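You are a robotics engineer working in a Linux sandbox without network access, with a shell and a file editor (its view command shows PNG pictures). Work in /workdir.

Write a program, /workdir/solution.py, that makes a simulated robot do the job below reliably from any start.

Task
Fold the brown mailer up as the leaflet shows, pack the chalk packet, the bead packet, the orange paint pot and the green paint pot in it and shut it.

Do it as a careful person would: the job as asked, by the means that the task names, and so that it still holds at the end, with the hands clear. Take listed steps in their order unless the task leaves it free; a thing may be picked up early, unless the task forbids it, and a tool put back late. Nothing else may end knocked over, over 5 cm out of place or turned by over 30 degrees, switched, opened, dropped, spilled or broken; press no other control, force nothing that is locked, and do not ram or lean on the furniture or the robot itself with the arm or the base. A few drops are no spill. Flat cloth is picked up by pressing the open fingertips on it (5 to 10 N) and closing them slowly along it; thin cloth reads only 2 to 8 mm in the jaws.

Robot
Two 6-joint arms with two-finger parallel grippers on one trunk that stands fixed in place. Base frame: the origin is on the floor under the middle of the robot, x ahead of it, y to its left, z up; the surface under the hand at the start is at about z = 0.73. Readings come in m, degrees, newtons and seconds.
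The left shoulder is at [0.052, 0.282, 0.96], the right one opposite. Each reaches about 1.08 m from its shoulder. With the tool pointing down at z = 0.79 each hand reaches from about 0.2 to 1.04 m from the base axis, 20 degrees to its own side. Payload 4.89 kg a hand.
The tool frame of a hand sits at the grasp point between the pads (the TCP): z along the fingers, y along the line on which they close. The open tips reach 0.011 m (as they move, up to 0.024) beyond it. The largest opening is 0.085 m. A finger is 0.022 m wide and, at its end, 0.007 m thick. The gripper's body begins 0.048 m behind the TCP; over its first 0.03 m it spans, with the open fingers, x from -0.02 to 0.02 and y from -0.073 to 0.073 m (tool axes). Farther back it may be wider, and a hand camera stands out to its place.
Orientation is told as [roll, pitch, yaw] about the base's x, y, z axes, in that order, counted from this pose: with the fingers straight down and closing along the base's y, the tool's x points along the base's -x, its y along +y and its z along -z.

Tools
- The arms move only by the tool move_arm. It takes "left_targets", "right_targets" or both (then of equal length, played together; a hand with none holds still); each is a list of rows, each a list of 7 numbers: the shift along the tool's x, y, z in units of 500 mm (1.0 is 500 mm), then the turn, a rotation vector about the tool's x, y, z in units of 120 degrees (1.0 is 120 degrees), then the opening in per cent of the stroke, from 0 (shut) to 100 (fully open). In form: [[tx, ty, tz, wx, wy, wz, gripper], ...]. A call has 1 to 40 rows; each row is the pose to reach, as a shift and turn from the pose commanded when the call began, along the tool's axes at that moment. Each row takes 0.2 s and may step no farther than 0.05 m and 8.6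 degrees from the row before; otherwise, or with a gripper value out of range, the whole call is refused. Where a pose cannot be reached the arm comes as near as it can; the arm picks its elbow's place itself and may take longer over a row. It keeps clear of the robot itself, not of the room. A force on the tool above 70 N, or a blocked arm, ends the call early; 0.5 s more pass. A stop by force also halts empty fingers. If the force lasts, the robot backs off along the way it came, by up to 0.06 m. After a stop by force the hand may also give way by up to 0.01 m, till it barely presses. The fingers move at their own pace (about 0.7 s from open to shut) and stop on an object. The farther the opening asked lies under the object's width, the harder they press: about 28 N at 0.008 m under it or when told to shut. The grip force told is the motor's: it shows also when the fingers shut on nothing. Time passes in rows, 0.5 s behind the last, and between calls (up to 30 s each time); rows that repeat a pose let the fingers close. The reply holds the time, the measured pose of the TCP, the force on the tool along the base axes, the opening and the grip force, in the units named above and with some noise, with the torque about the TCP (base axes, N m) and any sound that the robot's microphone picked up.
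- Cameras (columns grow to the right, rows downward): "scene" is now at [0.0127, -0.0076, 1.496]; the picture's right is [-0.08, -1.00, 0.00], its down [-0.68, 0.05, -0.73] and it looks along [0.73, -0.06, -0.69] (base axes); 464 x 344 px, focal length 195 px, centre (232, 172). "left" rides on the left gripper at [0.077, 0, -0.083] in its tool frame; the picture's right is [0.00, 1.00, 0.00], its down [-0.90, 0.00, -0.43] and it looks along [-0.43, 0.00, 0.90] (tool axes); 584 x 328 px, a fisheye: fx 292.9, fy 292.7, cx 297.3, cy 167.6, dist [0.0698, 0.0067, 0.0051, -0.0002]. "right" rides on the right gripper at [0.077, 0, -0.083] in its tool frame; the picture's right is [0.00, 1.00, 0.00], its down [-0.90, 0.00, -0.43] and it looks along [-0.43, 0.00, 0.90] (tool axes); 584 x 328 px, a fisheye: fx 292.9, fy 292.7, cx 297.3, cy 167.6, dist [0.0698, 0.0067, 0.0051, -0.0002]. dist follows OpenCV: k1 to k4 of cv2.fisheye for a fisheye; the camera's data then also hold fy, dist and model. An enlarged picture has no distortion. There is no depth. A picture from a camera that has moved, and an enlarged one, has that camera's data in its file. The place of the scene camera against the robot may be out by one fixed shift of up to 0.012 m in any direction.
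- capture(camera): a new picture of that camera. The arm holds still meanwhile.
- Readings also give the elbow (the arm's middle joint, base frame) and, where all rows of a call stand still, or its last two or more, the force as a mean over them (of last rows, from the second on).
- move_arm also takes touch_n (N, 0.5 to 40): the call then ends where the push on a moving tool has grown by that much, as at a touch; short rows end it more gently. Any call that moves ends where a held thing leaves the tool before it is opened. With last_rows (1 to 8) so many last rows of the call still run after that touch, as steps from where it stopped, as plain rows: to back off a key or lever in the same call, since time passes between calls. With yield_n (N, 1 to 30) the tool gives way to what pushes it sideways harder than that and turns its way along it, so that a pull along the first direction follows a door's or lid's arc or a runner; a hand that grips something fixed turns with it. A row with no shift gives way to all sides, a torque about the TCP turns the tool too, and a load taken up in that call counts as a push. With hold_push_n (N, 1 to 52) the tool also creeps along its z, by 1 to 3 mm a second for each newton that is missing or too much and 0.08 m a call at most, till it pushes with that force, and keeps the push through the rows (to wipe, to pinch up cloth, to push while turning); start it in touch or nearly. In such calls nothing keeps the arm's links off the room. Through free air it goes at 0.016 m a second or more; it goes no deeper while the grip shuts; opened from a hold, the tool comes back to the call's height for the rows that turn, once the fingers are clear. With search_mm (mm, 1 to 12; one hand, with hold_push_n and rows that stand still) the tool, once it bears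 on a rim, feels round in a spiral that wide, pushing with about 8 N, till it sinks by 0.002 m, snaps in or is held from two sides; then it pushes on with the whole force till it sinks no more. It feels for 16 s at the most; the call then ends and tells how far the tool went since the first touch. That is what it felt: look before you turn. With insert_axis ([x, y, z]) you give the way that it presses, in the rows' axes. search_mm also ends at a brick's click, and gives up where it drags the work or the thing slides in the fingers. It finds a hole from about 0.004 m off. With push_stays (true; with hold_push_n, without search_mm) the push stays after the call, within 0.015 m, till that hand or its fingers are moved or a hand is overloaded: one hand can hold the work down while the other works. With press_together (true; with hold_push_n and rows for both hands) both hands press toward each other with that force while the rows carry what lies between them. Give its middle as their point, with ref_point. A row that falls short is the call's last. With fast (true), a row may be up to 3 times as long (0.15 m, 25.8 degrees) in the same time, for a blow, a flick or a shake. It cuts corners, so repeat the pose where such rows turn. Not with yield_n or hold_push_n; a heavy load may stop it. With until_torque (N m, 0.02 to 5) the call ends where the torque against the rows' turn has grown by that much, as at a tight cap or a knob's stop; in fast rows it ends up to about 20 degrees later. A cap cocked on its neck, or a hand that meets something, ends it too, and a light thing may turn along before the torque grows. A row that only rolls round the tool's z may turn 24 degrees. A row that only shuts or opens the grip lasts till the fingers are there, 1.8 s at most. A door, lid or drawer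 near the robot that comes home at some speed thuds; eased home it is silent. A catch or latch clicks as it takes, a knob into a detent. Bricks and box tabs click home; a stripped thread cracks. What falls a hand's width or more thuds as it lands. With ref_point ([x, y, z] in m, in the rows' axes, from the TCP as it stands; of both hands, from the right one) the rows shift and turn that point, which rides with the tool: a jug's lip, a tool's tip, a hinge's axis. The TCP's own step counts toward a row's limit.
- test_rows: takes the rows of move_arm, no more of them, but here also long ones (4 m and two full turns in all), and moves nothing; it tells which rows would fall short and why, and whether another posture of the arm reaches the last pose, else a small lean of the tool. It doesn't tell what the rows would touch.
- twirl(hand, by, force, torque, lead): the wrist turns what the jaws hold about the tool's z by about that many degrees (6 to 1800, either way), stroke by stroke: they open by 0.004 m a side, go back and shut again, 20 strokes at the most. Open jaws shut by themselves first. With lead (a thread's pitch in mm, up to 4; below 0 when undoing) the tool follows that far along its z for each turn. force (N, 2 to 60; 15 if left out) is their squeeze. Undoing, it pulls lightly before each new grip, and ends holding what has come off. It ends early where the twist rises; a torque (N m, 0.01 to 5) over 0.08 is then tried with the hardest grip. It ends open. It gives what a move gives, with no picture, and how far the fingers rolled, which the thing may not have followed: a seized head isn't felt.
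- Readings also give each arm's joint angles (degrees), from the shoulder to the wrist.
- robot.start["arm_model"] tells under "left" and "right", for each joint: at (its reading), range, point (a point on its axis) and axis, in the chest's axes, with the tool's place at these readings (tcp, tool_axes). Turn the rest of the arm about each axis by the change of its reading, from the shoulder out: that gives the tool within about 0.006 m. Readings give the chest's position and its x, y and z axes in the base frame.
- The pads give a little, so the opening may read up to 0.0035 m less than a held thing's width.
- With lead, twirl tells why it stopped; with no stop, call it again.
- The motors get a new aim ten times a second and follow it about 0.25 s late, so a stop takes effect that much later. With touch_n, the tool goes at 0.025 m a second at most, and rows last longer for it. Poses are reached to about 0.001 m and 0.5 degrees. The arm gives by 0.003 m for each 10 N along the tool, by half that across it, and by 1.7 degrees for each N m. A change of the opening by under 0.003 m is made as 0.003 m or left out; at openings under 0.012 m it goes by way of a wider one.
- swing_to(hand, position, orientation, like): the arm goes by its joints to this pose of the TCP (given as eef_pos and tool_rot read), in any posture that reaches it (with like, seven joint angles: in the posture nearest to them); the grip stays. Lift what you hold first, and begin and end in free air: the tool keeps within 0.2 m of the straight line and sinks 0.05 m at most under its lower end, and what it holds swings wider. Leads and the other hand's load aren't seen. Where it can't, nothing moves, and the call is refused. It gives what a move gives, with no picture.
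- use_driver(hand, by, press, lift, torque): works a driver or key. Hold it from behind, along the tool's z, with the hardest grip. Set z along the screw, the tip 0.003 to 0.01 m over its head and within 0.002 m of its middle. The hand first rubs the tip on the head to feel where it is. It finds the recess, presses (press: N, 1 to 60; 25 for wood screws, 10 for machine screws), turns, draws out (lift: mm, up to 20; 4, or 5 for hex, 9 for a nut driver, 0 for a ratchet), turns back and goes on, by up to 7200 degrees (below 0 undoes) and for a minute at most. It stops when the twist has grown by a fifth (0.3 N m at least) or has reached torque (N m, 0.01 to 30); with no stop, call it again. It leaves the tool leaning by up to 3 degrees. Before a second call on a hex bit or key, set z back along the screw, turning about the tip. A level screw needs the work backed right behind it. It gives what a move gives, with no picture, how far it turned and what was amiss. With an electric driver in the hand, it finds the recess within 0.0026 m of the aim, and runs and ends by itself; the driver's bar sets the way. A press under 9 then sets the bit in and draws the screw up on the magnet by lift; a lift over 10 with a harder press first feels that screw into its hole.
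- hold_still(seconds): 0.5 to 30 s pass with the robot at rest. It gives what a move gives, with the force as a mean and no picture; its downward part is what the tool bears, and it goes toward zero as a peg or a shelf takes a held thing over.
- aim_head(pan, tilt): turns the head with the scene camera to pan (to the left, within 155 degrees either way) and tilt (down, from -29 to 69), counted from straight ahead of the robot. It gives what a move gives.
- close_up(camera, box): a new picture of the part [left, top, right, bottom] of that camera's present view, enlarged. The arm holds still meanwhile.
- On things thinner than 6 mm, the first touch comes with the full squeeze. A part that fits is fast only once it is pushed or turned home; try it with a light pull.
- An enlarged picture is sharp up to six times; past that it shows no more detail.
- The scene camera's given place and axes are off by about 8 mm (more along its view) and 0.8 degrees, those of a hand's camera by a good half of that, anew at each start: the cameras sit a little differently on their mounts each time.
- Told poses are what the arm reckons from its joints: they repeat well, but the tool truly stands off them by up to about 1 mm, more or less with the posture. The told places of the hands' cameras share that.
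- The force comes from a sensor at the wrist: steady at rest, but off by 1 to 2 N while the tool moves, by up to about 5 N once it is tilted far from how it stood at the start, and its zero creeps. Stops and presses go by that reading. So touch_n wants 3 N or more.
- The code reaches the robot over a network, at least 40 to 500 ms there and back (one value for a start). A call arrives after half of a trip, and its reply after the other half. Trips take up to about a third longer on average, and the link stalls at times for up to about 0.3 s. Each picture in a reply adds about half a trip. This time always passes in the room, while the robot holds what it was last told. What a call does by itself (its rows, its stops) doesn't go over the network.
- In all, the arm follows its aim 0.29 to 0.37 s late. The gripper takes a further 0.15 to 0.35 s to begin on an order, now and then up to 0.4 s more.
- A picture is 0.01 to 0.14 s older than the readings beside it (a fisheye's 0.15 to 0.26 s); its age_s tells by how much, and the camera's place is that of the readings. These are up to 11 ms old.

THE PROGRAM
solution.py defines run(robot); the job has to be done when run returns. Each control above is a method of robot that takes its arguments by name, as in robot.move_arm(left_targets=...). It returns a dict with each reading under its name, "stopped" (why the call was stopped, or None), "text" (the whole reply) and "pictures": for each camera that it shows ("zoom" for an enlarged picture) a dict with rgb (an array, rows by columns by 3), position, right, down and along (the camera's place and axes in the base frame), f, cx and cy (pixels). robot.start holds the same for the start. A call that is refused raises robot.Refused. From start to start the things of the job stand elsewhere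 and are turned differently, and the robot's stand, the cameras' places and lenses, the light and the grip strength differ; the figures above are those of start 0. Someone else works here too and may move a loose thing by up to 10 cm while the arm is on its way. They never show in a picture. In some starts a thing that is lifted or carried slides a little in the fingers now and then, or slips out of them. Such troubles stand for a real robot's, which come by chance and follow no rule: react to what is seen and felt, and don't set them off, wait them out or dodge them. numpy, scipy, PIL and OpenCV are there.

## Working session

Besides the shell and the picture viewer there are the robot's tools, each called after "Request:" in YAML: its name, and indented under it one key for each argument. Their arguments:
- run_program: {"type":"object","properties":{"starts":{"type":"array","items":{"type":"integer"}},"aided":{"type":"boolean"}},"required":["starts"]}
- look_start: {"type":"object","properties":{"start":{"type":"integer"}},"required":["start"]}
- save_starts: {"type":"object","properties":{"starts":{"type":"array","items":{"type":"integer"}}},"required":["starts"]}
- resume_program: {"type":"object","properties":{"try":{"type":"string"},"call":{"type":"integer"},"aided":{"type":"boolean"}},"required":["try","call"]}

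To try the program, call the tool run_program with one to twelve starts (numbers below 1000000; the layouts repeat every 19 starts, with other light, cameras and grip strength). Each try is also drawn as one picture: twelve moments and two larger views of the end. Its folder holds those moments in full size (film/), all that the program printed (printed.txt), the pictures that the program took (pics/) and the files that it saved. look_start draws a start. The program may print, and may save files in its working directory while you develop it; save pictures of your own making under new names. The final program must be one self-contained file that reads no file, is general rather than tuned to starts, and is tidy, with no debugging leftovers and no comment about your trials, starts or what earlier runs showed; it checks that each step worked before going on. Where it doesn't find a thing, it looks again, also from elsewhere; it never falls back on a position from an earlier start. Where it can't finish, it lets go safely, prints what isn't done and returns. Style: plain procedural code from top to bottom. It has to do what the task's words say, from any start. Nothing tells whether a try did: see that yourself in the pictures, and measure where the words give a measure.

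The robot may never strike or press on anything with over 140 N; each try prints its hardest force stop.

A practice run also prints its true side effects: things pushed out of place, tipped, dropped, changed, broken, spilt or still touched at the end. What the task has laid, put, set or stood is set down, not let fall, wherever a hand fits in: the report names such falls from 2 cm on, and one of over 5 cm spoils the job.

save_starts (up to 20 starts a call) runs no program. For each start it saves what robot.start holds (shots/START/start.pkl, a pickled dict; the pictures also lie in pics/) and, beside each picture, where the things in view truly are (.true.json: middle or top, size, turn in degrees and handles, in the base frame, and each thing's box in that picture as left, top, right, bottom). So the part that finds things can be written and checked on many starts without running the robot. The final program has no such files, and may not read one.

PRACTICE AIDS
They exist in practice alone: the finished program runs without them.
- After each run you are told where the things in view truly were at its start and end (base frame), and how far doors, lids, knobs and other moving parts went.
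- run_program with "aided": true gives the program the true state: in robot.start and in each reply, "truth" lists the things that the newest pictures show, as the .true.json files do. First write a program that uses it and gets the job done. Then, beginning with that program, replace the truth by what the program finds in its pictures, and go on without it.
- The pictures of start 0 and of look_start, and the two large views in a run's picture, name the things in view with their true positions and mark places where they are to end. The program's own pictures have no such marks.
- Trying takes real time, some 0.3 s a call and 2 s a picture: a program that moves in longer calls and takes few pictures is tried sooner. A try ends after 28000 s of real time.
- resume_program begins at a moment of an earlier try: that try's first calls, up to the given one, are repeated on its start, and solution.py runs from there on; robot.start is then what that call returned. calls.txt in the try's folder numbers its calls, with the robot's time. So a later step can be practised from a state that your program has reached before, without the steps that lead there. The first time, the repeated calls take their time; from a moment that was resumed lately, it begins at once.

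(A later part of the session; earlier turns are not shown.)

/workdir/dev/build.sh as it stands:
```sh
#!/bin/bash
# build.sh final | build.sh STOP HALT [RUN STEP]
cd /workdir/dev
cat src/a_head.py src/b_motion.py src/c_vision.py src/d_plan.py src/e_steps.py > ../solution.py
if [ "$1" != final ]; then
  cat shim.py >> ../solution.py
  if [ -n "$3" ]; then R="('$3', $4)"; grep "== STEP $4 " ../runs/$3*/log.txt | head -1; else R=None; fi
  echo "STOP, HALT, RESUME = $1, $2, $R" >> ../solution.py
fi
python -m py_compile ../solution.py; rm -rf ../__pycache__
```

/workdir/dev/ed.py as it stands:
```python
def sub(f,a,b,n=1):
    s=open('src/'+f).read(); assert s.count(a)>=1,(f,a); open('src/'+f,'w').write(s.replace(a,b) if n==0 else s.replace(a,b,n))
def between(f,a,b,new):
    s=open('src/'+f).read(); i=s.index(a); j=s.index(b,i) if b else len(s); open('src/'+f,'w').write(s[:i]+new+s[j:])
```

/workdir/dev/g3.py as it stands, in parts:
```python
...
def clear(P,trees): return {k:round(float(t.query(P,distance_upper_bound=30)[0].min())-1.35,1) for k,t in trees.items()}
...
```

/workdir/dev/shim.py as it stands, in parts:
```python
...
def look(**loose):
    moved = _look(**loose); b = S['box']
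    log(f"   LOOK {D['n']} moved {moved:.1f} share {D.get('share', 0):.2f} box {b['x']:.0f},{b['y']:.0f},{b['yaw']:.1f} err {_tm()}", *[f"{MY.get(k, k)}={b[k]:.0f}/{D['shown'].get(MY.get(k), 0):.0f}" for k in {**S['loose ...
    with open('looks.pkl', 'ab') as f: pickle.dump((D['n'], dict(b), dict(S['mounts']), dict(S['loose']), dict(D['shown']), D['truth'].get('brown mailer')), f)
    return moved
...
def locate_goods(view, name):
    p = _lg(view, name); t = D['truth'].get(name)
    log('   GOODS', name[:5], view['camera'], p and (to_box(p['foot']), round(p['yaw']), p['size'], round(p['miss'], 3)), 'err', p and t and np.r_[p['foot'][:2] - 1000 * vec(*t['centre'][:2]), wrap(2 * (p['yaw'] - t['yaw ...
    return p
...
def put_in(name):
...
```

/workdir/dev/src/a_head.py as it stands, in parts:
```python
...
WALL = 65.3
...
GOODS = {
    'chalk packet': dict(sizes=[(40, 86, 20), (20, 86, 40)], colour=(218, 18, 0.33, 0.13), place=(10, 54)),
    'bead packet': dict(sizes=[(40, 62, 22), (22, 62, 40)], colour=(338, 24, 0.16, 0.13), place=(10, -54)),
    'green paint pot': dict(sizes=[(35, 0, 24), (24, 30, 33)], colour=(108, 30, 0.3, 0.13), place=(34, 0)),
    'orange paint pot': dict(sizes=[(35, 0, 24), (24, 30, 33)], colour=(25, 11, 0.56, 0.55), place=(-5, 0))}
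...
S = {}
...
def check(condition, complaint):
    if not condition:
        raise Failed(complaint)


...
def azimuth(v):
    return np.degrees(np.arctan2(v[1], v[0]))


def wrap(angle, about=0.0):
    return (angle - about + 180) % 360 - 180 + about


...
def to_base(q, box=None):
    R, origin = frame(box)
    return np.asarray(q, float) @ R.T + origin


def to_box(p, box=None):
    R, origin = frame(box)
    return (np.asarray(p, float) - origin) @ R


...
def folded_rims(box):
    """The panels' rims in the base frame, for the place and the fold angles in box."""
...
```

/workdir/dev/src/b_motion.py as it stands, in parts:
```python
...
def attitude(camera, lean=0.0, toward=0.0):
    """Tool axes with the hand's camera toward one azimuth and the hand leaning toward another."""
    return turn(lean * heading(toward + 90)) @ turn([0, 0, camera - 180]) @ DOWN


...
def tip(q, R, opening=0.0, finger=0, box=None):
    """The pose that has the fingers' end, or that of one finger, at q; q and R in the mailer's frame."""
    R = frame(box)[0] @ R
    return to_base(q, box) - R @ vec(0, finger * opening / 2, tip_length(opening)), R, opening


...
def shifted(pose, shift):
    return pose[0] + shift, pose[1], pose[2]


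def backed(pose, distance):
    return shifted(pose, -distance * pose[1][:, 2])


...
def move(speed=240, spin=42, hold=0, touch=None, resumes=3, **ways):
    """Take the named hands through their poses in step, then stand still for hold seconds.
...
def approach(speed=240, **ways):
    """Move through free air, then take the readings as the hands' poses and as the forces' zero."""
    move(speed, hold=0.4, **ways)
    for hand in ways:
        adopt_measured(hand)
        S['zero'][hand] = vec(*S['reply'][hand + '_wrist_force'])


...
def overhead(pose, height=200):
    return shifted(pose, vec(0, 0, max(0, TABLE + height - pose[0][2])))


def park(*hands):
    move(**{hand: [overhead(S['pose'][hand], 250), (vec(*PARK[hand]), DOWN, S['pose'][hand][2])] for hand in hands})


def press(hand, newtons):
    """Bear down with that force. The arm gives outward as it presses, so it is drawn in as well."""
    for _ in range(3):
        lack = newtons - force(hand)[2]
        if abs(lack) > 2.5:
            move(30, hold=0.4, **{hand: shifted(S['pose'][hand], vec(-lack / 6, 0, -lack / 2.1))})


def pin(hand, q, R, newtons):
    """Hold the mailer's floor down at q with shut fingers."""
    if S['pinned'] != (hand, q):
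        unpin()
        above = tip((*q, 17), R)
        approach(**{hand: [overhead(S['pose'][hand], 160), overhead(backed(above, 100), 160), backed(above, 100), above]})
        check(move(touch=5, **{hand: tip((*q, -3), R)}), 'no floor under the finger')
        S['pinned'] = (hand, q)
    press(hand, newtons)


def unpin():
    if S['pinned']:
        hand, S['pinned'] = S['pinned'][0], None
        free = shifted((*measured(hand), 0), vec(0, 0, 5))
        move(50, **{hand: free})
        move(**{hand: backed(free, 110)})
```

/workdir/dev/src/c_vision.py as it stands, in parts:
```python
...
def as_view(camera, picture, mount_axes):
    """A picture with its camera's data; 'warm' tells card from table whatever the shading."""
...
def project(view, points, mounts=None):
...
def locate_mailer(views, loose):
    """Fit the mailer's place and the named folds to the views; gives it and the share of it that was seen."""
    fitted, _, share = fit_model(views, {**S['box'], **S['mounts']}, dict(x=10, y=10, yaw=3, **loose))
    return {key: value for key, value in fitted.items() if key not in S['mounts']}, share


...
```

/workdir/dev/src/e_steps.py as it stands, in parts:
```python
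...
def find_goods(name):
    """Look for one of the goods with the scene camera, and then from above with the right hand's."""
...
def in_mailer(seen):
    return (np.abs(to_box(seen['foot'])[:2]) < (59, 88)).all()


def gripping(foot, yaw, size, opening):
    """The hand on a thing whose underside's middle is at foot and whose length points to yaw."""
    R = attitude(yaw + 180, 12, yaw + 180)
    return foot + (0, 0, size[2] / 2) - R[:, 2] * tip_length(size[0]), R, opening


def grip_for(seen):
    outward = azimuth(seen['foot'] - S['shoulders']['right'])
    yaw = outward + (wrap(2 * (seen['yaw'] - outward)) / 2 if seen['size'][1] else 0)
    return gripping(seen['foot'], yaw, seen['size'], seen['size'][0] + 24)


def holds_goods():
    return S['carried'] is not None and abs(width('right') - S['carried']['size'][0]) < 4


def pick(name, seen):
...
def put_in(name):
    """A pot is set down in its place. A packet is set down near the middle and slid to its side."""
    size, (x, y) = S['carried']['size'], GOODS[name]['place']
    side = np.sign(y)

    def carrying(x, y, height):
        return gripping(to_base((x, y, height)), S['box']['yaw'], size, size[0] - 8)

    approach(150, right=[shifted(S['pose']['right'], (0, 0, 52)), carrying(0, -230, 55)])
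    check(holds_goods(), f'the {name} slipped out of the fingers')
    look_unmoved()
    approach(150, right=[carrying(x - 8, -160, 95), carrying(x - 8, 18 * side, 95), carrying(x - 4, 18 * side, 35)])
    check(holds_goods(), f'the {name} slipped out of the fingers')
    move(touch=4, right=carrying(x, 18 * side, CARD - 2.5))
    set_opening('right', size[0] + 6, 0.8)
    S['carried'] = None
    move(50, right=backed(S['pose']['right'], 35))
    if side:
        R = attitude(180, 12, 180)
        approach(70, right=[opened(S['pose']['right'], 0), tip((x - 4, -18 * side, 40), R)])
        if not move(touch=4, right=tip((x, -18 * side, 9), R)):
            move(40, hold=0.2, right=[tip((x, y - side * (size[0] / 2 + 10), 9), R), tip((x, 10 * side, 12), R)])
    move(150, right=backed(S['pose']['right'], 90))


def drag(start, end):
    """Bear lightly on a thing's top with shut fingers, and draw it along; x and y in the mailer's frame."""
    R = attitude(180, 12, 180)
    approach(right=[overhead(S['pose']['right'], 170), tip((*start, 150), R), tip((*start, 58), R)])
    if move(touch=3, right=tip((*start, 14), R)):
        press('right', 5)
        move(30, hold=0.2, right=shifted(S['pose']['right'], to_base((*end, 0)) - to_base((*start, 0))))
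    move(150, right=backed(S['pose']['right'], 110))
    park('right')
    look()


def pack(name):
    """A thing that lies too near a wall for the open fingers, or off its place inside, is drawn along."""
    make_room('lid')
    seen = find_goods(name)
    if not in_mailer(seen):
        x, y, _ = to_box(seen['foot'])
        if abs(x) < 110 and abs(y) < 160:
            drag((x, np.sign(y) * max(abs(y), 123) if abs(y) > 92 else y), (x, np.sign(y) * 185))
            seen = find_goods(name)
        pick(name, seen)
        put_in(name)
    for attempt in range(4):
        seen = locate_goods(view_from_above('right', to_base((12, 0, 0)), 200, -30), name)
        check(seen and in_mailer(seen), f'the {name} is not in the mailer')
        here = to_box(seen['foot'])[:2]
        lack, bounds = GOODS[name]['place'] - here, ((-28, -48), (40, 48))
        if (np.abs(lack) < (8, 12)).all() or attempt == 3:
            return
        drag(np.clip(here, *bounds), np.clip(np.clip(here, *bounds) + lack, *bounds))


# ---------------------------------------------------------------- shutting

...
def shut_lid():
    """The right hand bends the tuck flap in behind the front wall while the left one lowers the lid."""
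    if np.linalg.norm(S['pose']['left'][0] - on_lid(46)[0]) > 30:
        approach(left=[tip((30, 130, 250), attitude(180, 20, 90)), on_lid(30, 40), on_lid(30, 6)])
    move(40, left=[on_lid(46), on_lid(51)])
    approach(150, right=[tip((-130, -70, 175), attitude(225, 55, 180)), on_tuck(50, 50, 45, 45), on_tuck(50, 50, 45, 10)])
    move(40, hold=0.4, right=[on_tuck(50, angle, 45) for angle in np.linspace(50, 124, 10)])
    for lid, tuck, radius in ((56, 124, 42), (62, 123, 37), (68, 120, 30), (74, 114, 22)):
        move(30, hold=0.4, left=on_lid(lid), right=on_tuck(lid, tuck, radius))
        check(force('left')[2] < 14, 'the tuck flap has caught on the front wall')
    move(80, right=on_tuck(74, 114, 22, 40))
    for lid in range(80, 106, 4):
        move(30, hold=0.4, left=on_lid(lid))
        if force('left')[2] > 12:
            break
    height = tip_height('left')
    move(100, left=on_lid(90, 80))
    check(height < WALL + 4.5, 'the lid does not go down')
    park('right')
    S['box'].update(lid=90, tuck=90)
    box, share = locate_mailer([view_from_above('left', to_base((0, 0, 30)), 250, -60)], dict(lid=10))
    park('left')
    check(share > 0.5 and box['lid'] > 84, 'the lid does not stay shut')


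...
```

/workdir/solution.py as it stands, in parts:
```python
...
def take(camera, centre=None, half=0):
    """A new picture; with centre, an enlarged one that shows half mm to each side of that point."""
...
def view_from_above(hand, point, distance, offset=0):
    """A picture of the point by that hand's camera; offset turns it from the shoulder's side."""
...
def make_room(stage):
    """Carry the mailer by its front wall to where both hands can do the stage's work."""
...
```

Request:
resume_program:
  try: "050_start5"
  call: 208
  aided: true

```text
start 5: the program ran to its end; ended at 1057 s after 218 calls; force stops 0; side effects: kit bead was dropped, not set down; bead packet was let fall 9 cm into its place; picture: runs/051_start5/film.png
truly, at the start (base frame, m): brown mailer middle [0.695, 0.1, 0.731], turned -115.0 degrees; chalk packet middle [0.82, -0.215, 0.744], turned -108.0 degrees; brown mailer inside top [0.698, 0.099, 0.733], turned -115.0 degrees; bead packet middle [0.797, -0.284, 0.745], turned -108.0 degrees; orange paint pot middle [0.718, -0.182, 0.746], turned -108.0 degrees; green paint pot middle [0.695, -0.25, 0.746], turned -108.0 degrees; brown mailer front wall middle [0.612, 0.139, 0.731], turned to 0.0 degrees (shut 90.0, open 0.0); brown mailer left outer wall middle [0.748, 0.212, 0.731], turned to -0.0 degrees (shut 90.0, open 0.0); brown mailer left front ear middle [0.662, 0.242, 0.731], turned to -0.0 degrees (shut 90.0, open 0.0); brown mailer back wall middle [0.778, 0.061, 0.731], turned to -0.0 degrees (shut 90.0, open 0.0); brown mailer right outer wall middle [0.642, -0.011, 0.731], turned to -0.0 degrees (shut 90.0, open 0.0); brown mailer right front ear middle [0.565, 0.036, 0.731], turned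 to -0.0 degrees (shut 90.0, open 0.0); brown mailer left wall top middle [0.763, 0.245, 0.731], turned to 0.0 degrees (shut 90.0, open 0.0); brown mailer left back ear middle [0.825, 0.165, 0.731], turned to 0.0 degrees (shut 90.0, open 0.0); brown mailer right back ear middle [0.728, -0.041, 0.731], turned to 0.0 degrees (shut 90.0, open 0.0); brown mailer right wall top middle [0.627, -0.044, 0.731], turned to 0.0 degrees (shut 90.0, open 0.0)
truly, at the end (base frame, m): brown mailer middle [0.679, 0.132, 0.731], turned -89.0 degrees; chalk packet middle [0.686, 0.19, 0.743], turned -90.0 degrees; brown mailer inside top [0.683, 0.132, 0.733], turned -89.0 degrees; bead packet middle [0.674, 0.091, 0.744], turned 91.0 degrees; orange paint pot middle [0.663, 0.132, 0.745], turned 108.0 degrees; green paint pot middle [0.702, 0.137, 0.751], turned -171.0 degrees; brown mailer left wall top middle [0.678, 0.219, 0.797], turned to 78.8 degrees (shut 90.0, open 0.0)
truly, parts that move: brown mailer front wall turns from 90 (shut) to 0 (open) degrees: 0 at the start, 0 to 161.1 on the way, 89.2 at the end; brown mailer left outer wall turns from 90 (shut) to 0 (open) degrees: -0 at the start, -0.1 to 90.5 on the way, 89.7 at the end; brown mailer left front ear turns from 90 (shut) to 0 (open) degrees: -0 at the start, -77.8 to 145.9 on the way, 89.5 at the end; brown mailer back wall turns from 90 (shut) to 0 (open) degrees: -0 at the start, -0.1 to 159.2 on the way, 91.1 at the end; brown mailer right outer wall turns from 90 (shut) to 0 (open) degrees: -0 at the start, -0.1 to 90.4 on the way, 89.7 at the end; brown mailer right front ear turns from 90 (shut) to 0 (open) degrees: -0 at the start, -77.8 to 148.4 on the way, 89.5 at the end; brown mailer left wall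 top turns from 90 (shut) to 0 (open) degrees: 0 at the start, -3.2 to 80.1 on the way, 78.8 at the end; brown mailer left back ear turns from 90 (shut) to 0 (open) degrees: 0 at the start, -65.7 to 148.9 on the way, 89.5 at the end
pack the chalk packet: test drop
pack the bead packet: test drop
pack the green paint pot: test drop
pack the orange paint pot: test drop
The mailer is folded, packed and shut.
```

```bash
cd /workdir/runs; cut -c1-220 051_start5/log.txt | sed 's/approach:[0-9]*<//; s/set_opening:[0-9]*</so</' | grep -v "park:\|let_go" | awk '/STEP 19/{skip=1} /STEP 21/{skip=0} !skip' | head -230
```

```text
== STEP 15 pack the chalk packet n=208 t=587 @-0.4,-0.8,0.0
   GOODS chalk scene (array([ 166.8, -343.1,    3. ]), -17, (40, 86, 20), np.float64(0.021)) err [-6.   0.8  0.6]
211 593s pick<pack:1186 | R(146,-337,116.5) w64.0 F(-2,0,1)   
   GOODS chalk right (array([ 171.2, -343.7,    3. ]), -18, (40, 86, 20), np.float64(0.016)) err [-1.7  0.1 -0.4]
213 595s pick:1132<pack:1186 | R(165,-341,46.8) w64.0 F(1,-0,0)   
214 597s pick:1133<pack:1186 | R(170,-343,17.4) w64.0 F(1,0,0)   
215 600s so<pick<pack:1186 | R(171,-344,12.7) w40.0 F(1,-0,0)   
216 604s put_in<pack:1187 | R(2,-118,106.2) w40.0 F(0,-1,-1) chalk=[   4. -118.  107.]t0   
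217 606s so<put_in<pack:1187 | R(2,-118,107.5) w48.0 F(0,0,0) chalk=[   4. -118.   10.]t0   !!{'heard': 'thud'}
218 609s so<put_in<pack:1187 | R(3,-118,105.5) w32.1 F(0,-0,1)   
XX FAILED pack the chalk packet test drop
   LOOK 223 moved 0.4 share 0.81 box 654,132,-1.1 err @-0.5,-1.1,0.1 F=90/88 B=89/88 Lid=-22/-23
== STEP 15 pack the chalk packet n=223 t=619 @-0.5,-1.1,0.1
   GOODS chalk scene (array([  -1.1, -117.3,    3. ]), -2, (40, 86, 20), np.float64(0.009)) err [-4.7  0.9  0.6]
226 626s drag<pack:1184 | R(-1,-123,57.9) w0.0 F(-0,0,0)   
227 628s drag:1169<pack:1184 | R(-0,-123,23.0) w0.0 F(0,-0,0) @-0.5,-0.1,0.1  
228 630s press:344<drag<pack:1184 | R(-1,-123,22.5) w0.0 F(1,-1,4) @-1.5,-0.2,0.1  
229 633s drag:1171<pack:1184 | R(-3,-185,22.0) w0.0 F(0,1,3) chalk=[   3. -173.   10.]t0   
230 635s drag:1172<pack:1184 | R(-26,-185,129.4) w0.0 F(0,0,0)   
   LOOK 232 moved 0.3 share 0.92 box 654,132,-1.1 err @-1.5,-0.4,0.1 F=90/88 B=89/88 Lid=-22/-23
   GOODS chalk scene (array([  -3.3, -172.8,    3. ]), 1, (40, 86, 20), np.float64(0.009)) err [-6.2  1.7 -0.5]
235 644s pick<pack:1186 | R(-26,-173,115.0) w63.6 F(0,-0,0)   
   GOODS chalk right (array([  -1.3, -173.9,    3. ]), 181, (40, 86, 20), np.float64(0.021)) err [-4.2  0.6 -0.2]
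237 646s pick:1132<pack:1186 | R(-9,-174,46.9) w64.0 F(-0,0,0)   
238 648s pick:1133<pack:1186 | R(-2,-174,17.6) w63.6 F(-0,0,0)   
239 651s so<pick<pack:1186 | R(-1,-174,13.3) w40.0 F(-0,0,0)   
240 653s put_in<put_in | R(-0,-230,65.0) w40.0 F(0,0,-0) chalk=[   5. -230.   62.]t0   
   LOOK 241 moved 0.1 share 0.93 box 654,132,-1.1 err @-1.5,-0.4,0.1 F=90/88 B=89/88 Lid=-22/-23
242 658s put_in<put_in | R(7,18,45.3) w40.0 F(1,-0,0) chalk=[12. 18. 42.]t0   
243 660s put_in:1153<put_in<pack:1187 | R(9,18,16.2) w40.0 F(0,1,2) chalk=[14. 18. 13.]t0 @-0.5,-0.3,0.1  
244 662s so<put_in<put_in | R(9,18,17.3) w46.1 F(-0,0,1)   
245 664s put_in:1156<put_in<pack:1187 | R(2,18,51.0) w46.3 F(-1,0,1)   
246 667s put_in<put_in | R(6,-18,40.3) w0.0 F(-1,0,0)   
247 669s put_in:1160<put_in<pack:1187 | R(10,-18,8.5) w0.0 F(-0,0,0)   
248 672s put_in:1161<put_in<pack:1187 | R(10,11,11.5) w0.0 F(0,0,0) chalk=[14. 54. 13.]t0   
249 673s put_in:1162<put_in<pack:1187 | R(-9,10,99.8) w0.0 F(-0,-0,-0)   
250 676s view_from_above<pack:1189 | R(-50,-32,165.7) w0.0 F(0,0,-0)   
   GOODS chalk right (array([13.1, 53.3,  3. ]), 1, (40, 86, 20), np.float64(0.014)) err [-1.3 -0.6  1.7]
== STEP 16 pack the bead packet n=251 t=676 @-0.5,-0.3,0.1
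   GOODS bead  scene (array([ 147.4, -412.5,    3. ]), -19, (40, 62, 22), np.float64(0.012)) err [-4.3  1.  -1.2]
254 684s pick<pack:1186 | R(127,-406,116.1) w64.0 F(-0,-1,1)   
   GOODS bead  right (array([ 151.4, -412.8,    3. ]), -18, (40, 62, 22), np.float64(0.009)) err [-0.3  0.7 -0.3]
256 686s pick:1132<pack:1186 | R(145,-410,47.6) w64.0 F(-0,0,-0)   
257 688s pick:1133<pack:1186 | R(151,-413,18.8) w64.0 F(-0,0,-0)   
258 691s so<pick<pack:1186 | R(152,-413,14.5) w39.6 F(-0,0,-0)   
259 696s put_in<pack:1187 | R(2,-81,106.4) w39.6 F(-0,-0,-1) bead =[  2. -81. 107.]t0   
260 698s so<put_in<pack:1187 | R(2,-81,108.0) w48.9 F(-0,0,0) bead =[  3. -40.  14.]t180   
261 701s so<put_in<pack:1187 | R(2,-81,105.8) w31.6 F(0,0,0)   
XX FAILED pack the bead packet test drop
   LOOK 266 moved 1.5 share 0.91 box 655,133,-1.3 err @-1.5,-0.8,0.3 F=90/88 B=89/88 Lid=-22/-23
== STEP 16 pack the bead packet n=266 t=711 @-1.5,-0.8,0.3
   GOODS bead  scene None err None
   GOODS bead  scene (array([  7.9, -40.6,   3. ]), 1, (40, 62, 22), np.float64(0.07)) err [ 5.4 -0.   2.4]
   GOODS bead  scene (array([  8.2, -40.4,   3. ]), 3, (40, 62, 22), np.float64(0.074)) err [5.8 0.2 3.7]
271 718s view_from_above<find_goods | R(-85,-143,244.3) w0.0 F(0,0,-0)   
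   GOODS bead  right (array([  2.5, -42.1,   3. ]), 2, (40, 62, 22), np.float64(0.054)) err [ 0.  -1.4  2.6]
273 721s view_from_above<find_goods | R(-38,-399,245.4) w0.0 F(0,1,0)   
   GOODS bead  right None err None
275 724s view_from_above<find_goods | R(-25,-174,245.6) w0.0 F(-0,-1,0)   
   GOODS bead  right (array([ -2.5, -48.5,   2. ]), -4, (22, 62, 40), np.float64(0.063)) err [-5.1 -7.7 -3.2]
277 727s view_from_above<find_goods | R(-15,55,244.6) w0.0 F(-0,0,-1)   
   GOODS bead  right None err None
279 730s view_from_above<pack:1189 | R(-48,-34,165.9) w0.0 F(-0,1,1)   
   GOODS bead  right (array([  1.8, -41.1,   3. ]), -1, (40, 62, 22), np.float64(0.035)) err [-0.7 -0.4 -0.4]
281 734s drag<pack:1195 | R(2,-41,58.1) w0.0 F(0,-0,-1)   
282 736s drag:1169<pack:1195 | R(2,-41,27.0) w0.0 F(-1,-0,2)   
283 738s press:344<drag<pack:1195 | R(2,-41,26.9) w0.0 F(-1,-1,5)   
284 739s drag:1171<pack:1195 | R(9,-48,26.8) w0.0 F(-2,1,5) bead =[  5. -43.  14.]t180 @2.6,-2.7,0.3  
285 741s drag:1172<pack:1195 | R(-13,-48,132.8) w0.0 F(0,-0,0)   
   LOOK 287 moved 4.4 share 0.89 box 658,131,-0.9 err @-0.5,-0.8,-0.1 F=91/88 B=89/88 Lid=-22/-23
288 749s view_from_above<pack:1189 | R(-49,-32,165.5) w0.0 F(0,-0,0) @-0.5,-0.8,-0.1  
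   GOODS bead  right (array([  2.4, -41. ,   3. ]), -1, (40, 62, 22), np.float64(0.035)) err [ 0.2 -0.2 -1.1]
290 752s drag<pack:1195 | R(2,-41,58.4) w0.0 F(-0,0,-0)   
291 754s drag:1169<pack:1195 | R(2,-41,27.1) w0.0 F(1,-0,1) @-0.5,-0.8,0.9  
292 756s press:344<drag<pack:1195 | R(2,-41,27.1) w0.0 F(2,-0,4)   
293 758s drag:1171<pack:1195 | R(9,-48,26.9) w0.0 F(-1,0,6) chalk=[15. 53. 13.]t0 @0.5,-0.8,0.9  
294 759s drag:1172<pack:1195 | R(-13,-48,132.5) w0.0 F(0,-0,-0)   
   LOOK 296 moved 2.4 share 0.88 box 659,130,-0.8 err @-1.4,-0.3,0.8 F=91/88 B=89/88 Lid=-22/-23
297 767s view_from_above<pack:1189 | R(-49,-32,165.6) w0.0 F(0,-0,0) @-1.4,-0.3,0.8  
   GOODS bead  right (array([  2.1, -40.8,   3. ]), 1, (40, 62, 22), np.float64(0.036)) err [0.  0.4 0.6]
299 770s drag<pack:1195 | R(2,-41,58.2) w0.0 F(0,0,0)   
300 773s drag:1169<pack:1195 | R(3,-41,27.0) w0.0 F(-0,0,1) @-0.4,-0.2,0.8  
301 774s press:344<drag<pack:1195 | R(2,-41,27.1) w0.0 F(1,-0,4)   
302 776s drag:1171<pack:1195 | R(9,-48,26.8) w0.0 F(-2,1,5) bead =[  4. -42.  14.]t180 @1.6,-1.2,0.8  
303 777s drag:1172<pack:1195 | R(-13,-48,132.2) w0.0 F(0,0,-0)   
   LOOK 305 moved 3.5 share 0.87 box 662,129,-0.3 err @-0.8,0.1,0.3 F=91/88 B=89/88 Lid=-22/-23
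306 785s view_from_above<pack:1189 | R(-49,-32,165.3) w0.0 F(-0,0,-0) @-0.8,0.1,0.3  
   GOODS bead  right (array([  1.2, -41.1,   3. ]), 0, (40, 62, 22), np.float64(0.034)) err [-0.2 -0.2  0.4]
== STEP 17 pack the green paint pot n=307 t=785 @-0.8,0.1,0.3
   GOODS green scene (array([  33.4, -378.3,    3. ]), 14, (35, 0, 24), np.float64(0.008)) err [-2.1  0.4 32. ]
310 793s pick<pack:1186 | R(12,-385,117.8) w59.2 F(0,0,0)   
   GOODS green right (array([  35.5, -379.2,    3. ]), 7, (35, 0, 24), np.float64(0.004)) err [-0.  -0.5 25.3]
312 795s pick:1132<pack:1186 | R(28,-381,48.5) w59.2 F(-0,-0,0)   
313 798s pick:1133<pack:1186 | R(34,-379,19.4) w59.2 F(-0,-0,-0)   
314 800s so<pick<pack:1186 | R(35,-379,14.9) w36.0 F(-0,-0,0)   
315 805s put_in<pack:1187 | R(26,-50,107.9) w36.0 F(-0,-0,-1) green=[ 28. -51. 109.]t0   
316 807s so<put_in<pack:1187 | R(26,-50,108.7) w43.5 F(0,0,0) green=[ 28. -51.  37.]t0   
317 810s so<put_in<pack:1187 | R(26,-50,107.1) w27.6 F(0,0,1)   
XX FAILED pack the green paint pot test drop
   LOOK 322 moved 0.3 share 0.87 box 662,129,-0.4 err @-0.9,-0.1,0.4 F=91/88 B=89/88 Lid=-22/-23
== STEP 17 pack the green paint pot n=322 t=821 @-0.9,-0.1,0.4
   GOODS green scene None err None
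   GOODS green scene (array([ 50.6, -48.7,   3. ]), 1, (35, 0, 24), np.float64(0.015)) err [23.2  2.1 33.9]
326 828s view_from_above<pack:1189 | R(-50,-32,165.1) w0.0 F(0,0,0)   
   GOODS green right (array([ 27.5, -51.1,  25. ]), -3, (35, 0, 24), np.float64(0.022)) err [ 0.  -0.2 30.4]
328 831s drag<pack:1195 | R(28,-48,58.2) w0.0 F(-0,-0,0)   
329 832s drag:1169<pack:1195 | R(28,-48,51.0) w0.0 F(-0,-0,1)   
330 834s press:344<drag<pack:1195 | R(28,-48,50.9) w0.0 F(-0,-0,4)   
331 837s drag:1171<pack:1195 | R(34,3,48.9) w0.0 F(0,-0,-0) green=[26. 14. 21.]t86   
332 839s drag:1172<pack:1195 | R(11,3,156.7) w0.0 F(0,-0,-0)   
   LOOK 334 moved 0.3 share 0.87 box 662,129,-0.4 err @-0.8,-0.2,0.4 F=91/88 B=89/88 Lid=-22/-23
335 847s view_from_above<pack:1189 | R(-50,-31,164.8) w0.0 F(0,0,-1) @-0.8,-0.2,0.4  
   GOODS green right (array([22.5, 13.9,  2. ]), 3, (24, 30, 33), np.float64(0.052)) err [-3.7 -0.  81.7]
337 850s drag<pack:1195 | R(23,14,59.2) w0.0 F(0,-0,1)   
338 852s drag:1169<pack:1195 | R(23,13,36.9) w0.0 F(-1,0,1)   
339 854s press:344<drag<pack:1195 | R(22,13,36.7) w0.0 F(-0,-0,3)   
340 856s drag:1171<pack:1195 | R(34,0,36.5) w0.0 F(-2,1,4) green=[38.  4. 20.]t86   
341 857s drag:1172<pack:1195 | R(11,-1,142.7) w0.0 F(-0,0,-0)   
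   LOOK 343 moved 0.3 share 0.87 box 662,129,-0.4 err @-0.7,-0.0,0.4 F=91/88 B=89/88 Lid=-22/-23
344 865s view_from_above<pack:1189 | R(-49,-32,165.8) w0.0 F(-0,0,-0) @-0.7,-0.0,0.4  
   GOODS green right (array([33.1,  3. ,  2. ]), 9, (24, 30, 33), np.float64(0.048)) err [-5.2 -1.2 85.6]
== STEP 18 pack the orange paint pot n=345 t=865 @-0.7,-0.0,0.4
   GOODS orang scene (array([  55.4, -309.8,    3. ]), 8, (35, 0, 24), np.float64(0.009)) err [-2.8  0.9 26.2]
348 874s pick<pack:1186 | R(35,-318,116.4) w59.2 F(-0,-0,0)   
   GOODS orang right (array([  57.6, -311. ,    3. ]), 0, (35, 0, 24), np.float64(0.004)) err [-0.7 -0.4 18. ]
350 876s pick:1132<pack:1186 | R(51,-313,48.0) w59.2 F(-0,0,0)   
351 878s pick:1133<pack:1186 | R(57,-311,18.7) w59.2 F(1,-0,0)   
352 880s so<pick<pack:1186 | R(57,-311,15.1) w35.6 F(1,-0,0)   
353 884s put_in<pack:1187 | R(-13,-94,107.3) w35.6 F(-0,0,-0) orang=[-12. -94. 108.]t0   
354 887s so<put_in<pack:1187 | R(-13,-94,108.1) w43.5 F(-0,0,0) orang=[ -14. -143.   12.]t180   
355 889s so<put_in<pack:1187 | R(-13,-94,106.5) w27.2 F(-0,-0,0)   
XX FAILED pack the orange paint pot test drop
   LOOK 360 moved 0.3 share 0.87 box 662,129,-0.4 err @-1.0,-0.1,0.4 F=91/88 B=89/88 Lid=-22/-23
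== STEP 18 pack the orange paint pot n=360 t=899 @-1.0,-0.1,0.4
   GOODS orang scene (array([ -18.1, -142.4,    3. ]), 4, (35, 0, 24), np.float64(0.03)) err [ -4.    0.8 -37.5]
363 906s drag<pack:1184 | R(-18,-142,58.2) w0.0 F(-0,0,0)   
364 908s drag:1169<pack:1184 | R(-19,-143,26.0) w0.0 F(1,-0,1)   
365 910s press:344<drag<pack:1184 | R(-19,-143,26.1) w0.0 F(1,-0,4)   
366 912s drag:1171<pack:1184 | R(-19,-185,25.2) w0.0 F(-0,-0,3) orang=[ -11. -180.   12.]t180   
367 914s drag:1172<pack:1184 | R(-42,-185,132.0) w0.0 F(0,0,-1)   
   LOOK 369 moved 0.3 share 0.87 box 662,129,-0.4 err @-0.7,-0.1,0.4 F=91/88 B=89/88 Lid=-22/-23
   GOODS orang scene (array([ -14.9, -178.6,    3. ]), 3, (35, 0, 24), np.float64(0.023)) err [ -4.4   1.5 -46.2]
372 923s pick<pack:1186 | R(-34,-190,117.1) w58.8 F(0,-0,-0)   
   GOODS orang right (array([ -12.4, -181.5,    3. ]), 16, (35, 0, 24), np.float64(0.036)) err [ -2.   -1.4 -32.7]
374 925s pick:1132<pack:1186 | R(-18,-185,48.1) w58.8 F(-0,0,0)   
375 928s pick:1133<pack:1186 | R(-13,-182,18.6) w58.8 F(-0,0,0)   
376 930s so<pick<pack:1186 | R(-13,-182,14.8) w33.6 F(-0,0,0)   
377 933s put_in<put_in | R(0,-230,66.2) w33.6 F(-0,1,-0) orang=[   3. -230.   64.]t179   
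   LOOK 378 moved 0.1 share 0.88 box 662,129,-0.4 err @-0.8,-0.1,0.4 F=91/88 B=89/88 Lid=-22/-23
379 937s put_in<put_in | R(-8,-0,47.4) w33.6 F(-0,-0,0) orang=[-5. -0. 45.]t180 @-0.8,-0.1,0.4  
380 939s put_in:1153<put_in<pack:1187 | R(-7,-0,27.9) w33.6 F(1,0,1) orang=[-3. -0. 25.]t180   
381 942s so<put_in<put_in | R(-7,-0,28.6) w41.6 F(1,0,0) orang=[-3. -0. 15.]t180   
382 943s put_in:1156<put_in<pack:1187 | R(-14,0,62.5) w41.6 F(0,0,-0)   
383 945s put_in:1162<put_in<pack:1187 | R(-33,0,150.5) w41.6 F(0,1,-1)   
384 947s view_from_above<pack:1189 | R(-51,-31,165.4) w0.0 F(0,0,-0)   
   GOODS orang right (array([-3.4, -0.6,  3. ]), 0, (35, 0, 24), np.float64(0.021)) err [ -0.6  -0.5 -16.7]
== STEP 21 shut the lid n=407 t=1014 @-0.6,0.7,0.1
408 1015s shut_lid:1249 | L(20,10,111.3) w0.0 F(1,0,4) chalk=[ 5. 55. 13.]t0 bead =[ -8. -40.  14.]t180 orang=[-18.   0.  15.]t180 Lid=46 @-2.5,-0.3,0.1  
409 1020s shut_lid:1250 | R(-74,0,147.2) w0.0 F(-1,0,2) green=[21.  4. 21.]t86 @-3.5,-0.3,0.1  
410 1023s shut_lid:1251 | R(-39,-0,95.2) w0.0 F(-4,-0,1) chalk=[15. 58. 13.]t0 bead =[  5. -40.  14.]t180 orang=[-6.  1. 15.]t180 green=[32.  6. 21.]t86 tk=110 Lid=53 @9.4,0.9,2.1  
411 1025s shut_lid:1253 | L(17,10,107.6) w0.0 F(3,-0,3) | R(-41,-0,88.0) w0.0 F(-2,1,0) Lid=57 @10.4,0.9,2.1  
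412 1026s shut_lid:1253 | L(13,10,102.6) w0.0 F(3,0,4) | R(-44,-0,81.9) w0.0 F(-3,0,-0) tk=107 Lid=61 @9.4,0.9,2.1  
413 1028s shut_lid:1253 | L(8,10,96.2) w0.0 F(1,0,5) | R(-48,0,78.7) w0.0 F(-0,-1,-0) tk=104 Lid=67 @9.4,1.9,2.1  
414 1030s shut_lid:1253 | L(5,10,89.4) w0.0 F(0,1,4) | R(-53,-0,75.7) w0.0 F(1,0,-0) tk=102 Lid=73 @8.4,1.9,2.1  
415 1032s shut_lid:1255 | R(-93,-0,70.2) w0.0 F(0,0,-0)   
416 1033s shut_lid:1257 | L(3,10,83.1) w0.0 F(-0,0,3) Lid=78 tk=100   
417 1035s shut_lid:1257 | L(2,10,78.2) w0.0 F(0,1,3) Lid=82 tk=97 @7.4,1.9,2.1  
418 1036s shut_lid:1257 | L(1,10,73.5) w0.0 F(0,-0,3) orang=[-9.  2. 15.]t180 Lid=85 tk=94   
419 1038s shut_lid:1257 | L(1,10,68.9) w0.0 F(-1,0,4) chalk=[12. 60. 13.]t0 Lid=89 tk=91   
420 1040s shut_lid:1257 | L(1,10,66.6) w0.0 F(-1,-0,6) Lid=91 tk=88   
421 1041s shut_lid:1257 | L(1,10,66.1) w0.0 F(-2,0,12)   
422 1043s shut_lid:1261 | L(1,10,149.9) w0.0 F(-1,-0,-0)   
424 1053s view_from_above<shut_lid:1265 | L(-48,77,244.6) w0.0 F(-0,-0,-0)   
   FINAL lid 84.31145818001967 0.8682926829268293
END F=88 lfe=90 rfe=90 tk=88 Lid=91 B=91 rbe=90 lbe=90 RI=100 RT=78 RO=90 LI=99 LT=80 LO=90 rw=88 lw=88
```

```bash
cd /workdir/dev; cat > t7.py <<'E'
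import pickle,json,glob,sys,time,numpy as np
exec(''.join(open('src/'+f).read() for f in ('a_head.py','b_motion.py','c_vision.py')))
def state(run,k):
    out=None
    with open(f'../runs/{run}/state.pkl','rb') as f:
        try:
            while True:
                i,s,d=pickle.load(f)
                if i==k: out=s,d
        except EOFError: return out
def load(f):
    j=json.load(open(f[:-4]+'.json')); cam='right' if 'right' in f else 'left' if 'left' in f else 'scene'
    j['rgb']=cv2.imread(f)[...,::-1]; M=np.eye(3)
    if cam!='scene':
        A=np.column_stack([j[k] for k in('right','down','along')]); M=A@np.column_stack([(0,1,0),(-.903,0,-.43),(-.43,0,.903)]).T
    return as_view(cam,j,M)
def overlay(v,box,k=3):
    im=cv2.resize(v['rgb'][...,::-1].astype(np.uint8),None,fx=k,fy=k,interpolation=cv2.INTER_CUBIC)
    for r in folded_rims(box):
        for p in project(v,r).reshape(-1,2): cv2.circle(im,tuple(int(x) for x in (p+.5)*k),1,(0,0,255),-1)
    return im
if __name__=='__main__':
    run=sys.argv[1]; s,d=state(run,21); S.update(s); v=load(sorted(glob.glob(f'../runs/{run}/pics/*left.png'))[-1])
    S['box'].update(lid=90,tuck=90); print(S['box'])
    for loose in (dict(lid=10),dict(lid=10,back=2),{}):
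        b,sh=locate_mailer([v],loose); print(b['x'],b['y'],b['yaw'],b['lid'],b['back'],sh)
    cv2.imwrite('/tmp/o.png',overlay(v,b)[150:850,450:1350])
E
python t7.py 051_start5
```

```text
{'x': np.float64(671.5516950130042), 'y': np.float64(130.25413859435812), 'yaw': np.float64(-1.0736434397410028), 'front': np.float64(90.9960369148275), 'left front ear': 90, 'right front ear': 90, 'back': np.float64(90.98129130182629), 'lid': 90, 'tuck': 90, 'left back ear': 90, 'right back ear': 90, 'right outer': 90, 'right top': 80, 'right inner': 100, 'left outer': 90, 'left top': 80, 'left inner': 100, 'left wing': 88, 'right wing': 88}
679.8745991965981 131.49425762963406 0.6334509727227857 84.30863923287647 90.98129130182629 0.8682926829268293
679.679050884087 131.56476178971405 0.5759787388719688 84.4574434936183 90.68324373642037 0.8693467336683417
679.8801569276275 131.4861271779892 0.6614642019313699 90 90.98129130182629 0.8594594594594595
```

View /tmp/o.png

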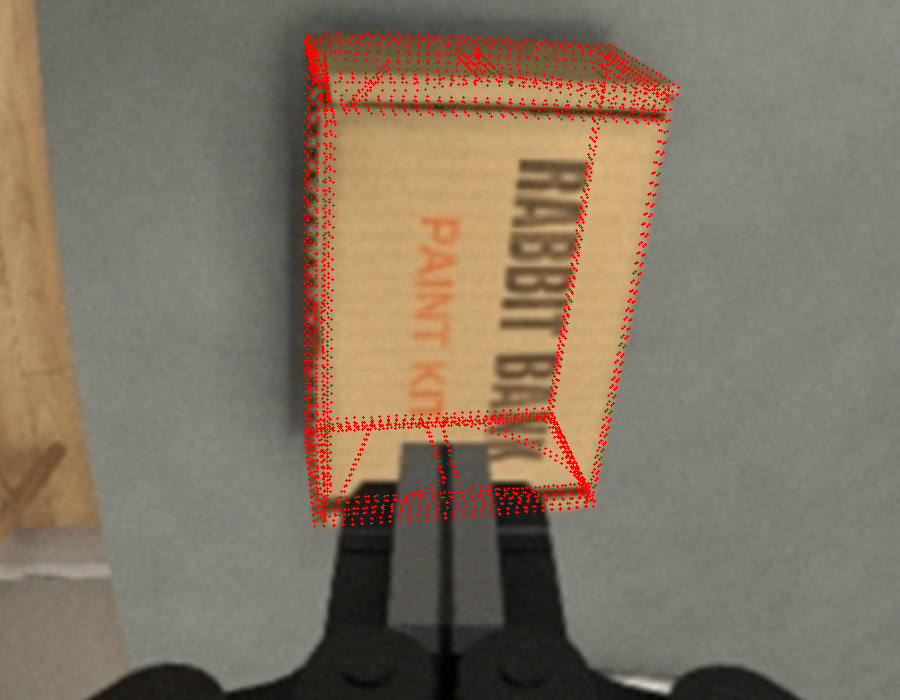

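```bash
cd /workdir/dev; python - <<'E'
from ed import *
between('b_motion.py','def pin(','def unpin(','''def pin(hand, q, R, newtons, height=0):
    """Hold the mailer down with shut fingers at q, on its floor or that much higher."""
    if S['pinned'] != (hand, q):
        unpin()
        above = tip((*q, height + 17), R)
        ready = backed(above, 100)
        approach(**{hand: [overhead(S['pose'][hand], 160), overhead(ready, 160), ready, above]})
        check(move(touch=5, **{hand: tip((*q, height - 3), R)}), 'no card under the finger')
        S['pinned'] = (hand, q)
    press(hand, newtons)


''')
between('e_steps.py','def grip_for(','def holds_goods','''def grip_for(seen):
    outward = S['box']['yaw'] if in_mailer(seen) else azimuth(seen['foot'] - S['shoulders']['right'])
    yaw = outward + (wrap(2 * (seen['yaw'] - outward)) / 2 if seen['size'][1] else 0)
    return gripping(seen['foot'], yaw, seen['size'], seen['size'][0] + (16 if in_mailer(seen) else 24))


''')
sub('e_steps.py',"""    approach(150, right=[shifted(S['pose']['right'], (0, 0, 52)), carrying(0, -230, 55)])
""","""    height = 95 if in_mailer(S['carried']) else 55
    approach(150, right=[shifted(S['pose']['right'], (0, 0, height)), carrying(0, -230, height)])
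""")
between('e_steps.py','def drag(','# ---------------------------------------------------------------- shutting','''def make_room_round(seen):
    """If the open fingers would meet a wall, bear on the thing's top and draw it clear. Tells whether it did."""
    x, y, _ = to_box(seen['foot'])
    if in_mailer(seen) and (abs(y) > 14 or x < -20):
        start, end = np.clip((x, y), (-28, -48), (40, 48)), (np.clip(x, -5, 34), 0)
        if y < 25:
            pin('left', (-10, 79), attitude(90, 40, 90), 18, WALL + 5)
    elif not in_mailer(seen) and abs(x) < 110 and abs(y) < 160:
        start, end = (x, np.sign(y) * max(abs(y), 123) if abs(y) > 92 else y), (x, np.sign(y) * 185)
    else:
        return False
    R = attitude(180, 12, 180)
    approach(right=[overhead(S['pose']['right'], 170), tip((*start, 150), R), tip((*start, 58), R)])
    if move(touch=3, right=tip((*start, 14), R)):
        press('right', 5)
        move(30, hold=0.2, right=shifted(S['pose']['right'], to_base((*end, 0)) - to_base((*start, 0))))
    move(150, right=backed(S['pose']['right'], 110))
    unpin()
    park('left', 'right')
    look()
    return True


def pack(name):
    """A thing that has fallen into the mailer is taken out and set down properly, if that can be done."""
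    make_room('lid')
    seen = find_goods(name)
    if in_mailer(seen) and S['attempt'] >= ATTEMPTS - 2:
        return
    if make_room_round(seen):
        seen = find_goods(name)
    pick(name, seen)
    put_in(name)
    seen = locate_goods(view_from_above('right', to_base((12, 0, 0)), 200, -30), name)
    check(seen and in_mailer(seen), f'the {name} is not in the mailer')
    off = np.abs(to_box(seen['foot'])[:2] - GOODS[name]['place'])
    check((off < (12, 25)).all(), f'the {name} does not lie in its place')


''')
sub('e_steps.py',"for attempt in range(4):\n            try:\n                if attempt and","for S['attempt'] in range(ATTEMPTS):\n            try:\n                if S['attempt'] and")
sub('a_head.py',"PARK = ","ATTEMPTS = 5\nPARK = ")
sub('e_steps.py','''    box, share = locate_mailer([view_from_above('left', to_base((0, 0, 30)), 250, -60)], dict(lid=10))
    park('left')
    check(share > 0.5 and box['lid'] > 84,''','''    approach(left=tip((-10, 135, 215), attitude(90, 35, 90)))
    box, share = locate_mailer([take('left')], dict(lid=8))
    park('left')
    check(share > 0.5 and box['lid'] > 82,''')
E
sed -i 's/p and (to_box(p\[.foot.\]), round(p\[.yaw.\]), p\[.size.\], round(p\[.miss.\], 3))/p and f"{to_box(p['"'foot'"'])} {p['"'yaw'"']:.0f} {p['"'size'"'][0]} {p['"'miss'"']:.3f}"/' shim.py
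./build.sh None False 050_start5 15; echo "DROP={'chalk packet':[(2,-45,95)],'bead packet':[(2,-80,95)],'green paint pot':[(26,-50,95)],'orange paint pot':[(-13,-72,95)]}" >> ../solution.py
```

```text
== STEP 15 pack the chalk packet n=208 t=586 @-0.4,-0.8,0.0
```

Request:
resume_program:
  try: "050_start5"
  call: 208
  aided: true

```text
start 5: the program ran to its end; ended at 1105 s after 269 calls; force stops 0; side effects: kit bead was dropped, not set down; kit orange was dropped, not set down; bead packet was let fall 8 cm into its place; orange paint pot was let fall 9 cm into its place; picture: runs/052_start5/film.png
truly, at the start (base frame, m): brown mailer middle [0.695, 0.1, 0.731], turned -115.0 degrees; chalk packet middle [0.82, -0.215, 0.744], turned -108.0 degrees; brown mailer inside top [0.698, 0.099, 0.733], turned -115.0 degrees; bead packet middle [0.797, -0.284, 0.745], turned -108.0 degrees; orange paint pot middle [0.718, -0.182, 0.746], turned -108.0 degrees; green paint pot middle [0.695, -0.25, 0.746], turned -108.0 degrees; brown mailer front wall middle [0.612, 0.139, 0.731], turned to 0.0 degrees (shut 90.0, open 0.0); brown mailer left outer wall middle [0.748, 0.212, 0.731], turned to -0.0 degrees (shut 90.0, open 0.0); brown mailer left front ear middle [0.662, 0.242, 0.731], turned to -0.0 degrees (shut 90.0, open 0.0); brown mailer back wall middle [0.778, 0.061, 0.731], turned to -0.0 degrees (shut 90.0, open 0.0); brown mailer right outer wall middle [0.642, -0.011, 0.731], turned to -0.0 degrees (shut 90.0, open 0.0); brown mailer right front ear middle [0.565, 0.036, 0.731], turned to -0.0 degrees (shut 90.0, open 0.0); brown mailer left wall top middle [0.763, 0.245, 0.731], turned to 0.0 degrees (shut 90.0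, open 0.0); brown mailer left back ear middle [0.825, 0.165, 0.731], turned to 0.0 degrees (shut 90.0, open 0.0); brown mailer right back ear middle [0.728, -0.041, 0.731], turned to 0.0 degrees (shut 90.0, open 0.0); brown mailer right wall top middle [0.627, -0.044, 0.731], turned to 0.0 degrees (shut 90.0, open 0.0)
truly, at the end (base frame, m): brown mailer middle [0.653, 0.132, 0.731], turned -90.0 degrees; chalk packet middle [0.663, 0.189, 0.743], turned -90.0 degrees; brown mailer inside top [0.657, 0.132, 0.733], turned -90.0 degrees; bead packet middle [0.663, 0.077, 0.744], turned 88.0 degrees; orange paint pot middle [0.639, 0.156, 0.751], turned -173.0 degrees; green paint pot middle [0.693, 0.132, 0.751], turned -146.0 degrees; brown mailer left wall top middle [0.654, 0.22, 0.797], turned to 79.6 degrees (shut 90.0, open 0.0); brown mailer left lid wing middle [0.736, 0.235, 0.85], turned to -0.0 degrees (shut 90.0, open 0.0); brown mailer left outer wall middle [0.654, 0.223, 0.764], turned to 89.7 degrees (shut 90.0, open 0.0); brown mailer left inner wall middle [0.654, 0.216, 0.766], turned to 99.6 degrees (shut 90.0, open 0.0)
truly, parts that move: brown mailer front wall turns from 90 (shut) to 0 (open) degrees: 0 at the start, 0 to 89.5 on the way, 89.5 at the end; brown mailer left outer wall turns from 90 (shut) to 0 (open) degrees: -0 at the start, -0 to 89.7 on the way, 89.7 at the end; brown mailer left front ear turns from 90 (shut) to 0 (open) degrees: -0 at the start, -0 to 89.5 on the way, 89.5 at the end; brown mailer back wall turns from 90 (shut) to 0 (open) degrees: -0 at the start, -0 to 89.6 on the way, 89.6 at the end; brown mailer right outer wall turns from 90 (shut) to 0 (open) degrees: -0 at the start, -0 to 89.7 on the way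, 89.7 at the end; brown mailer right front ear turns from 90 (shut) to 0 (open) degrees: -0 at the start, -0 to 89.5 on the way, 89.5 at the end; brown mailer left wall top turns from 90 (shut) to 0 (open) degrees: 0 at the start, 0 to 79.9 on the way, 79.6 at the end; brown mailer left back ear turns from 90 (shut) to 0 (open) degrees: 0 at the start, 0 to 89.5 on the way, 89.5 at the end
pack the chalk packet: test drop
pack the bead packet: test drop
pack the green paint pot: test drop
pack the orange paint pot: test drop
pack the orange paint pot: the orange paint pot is not to be seen
pack the orange paint pot: the orange paint pot is not to be seen
pack the orange paint pot: the orange paint pot is not to be seen
pack the orange paint pot: the orange paint pot is not to be seen
Not done: pack the orange paint pot, crease the tuck flap, fold the wings in, shut the lid
```

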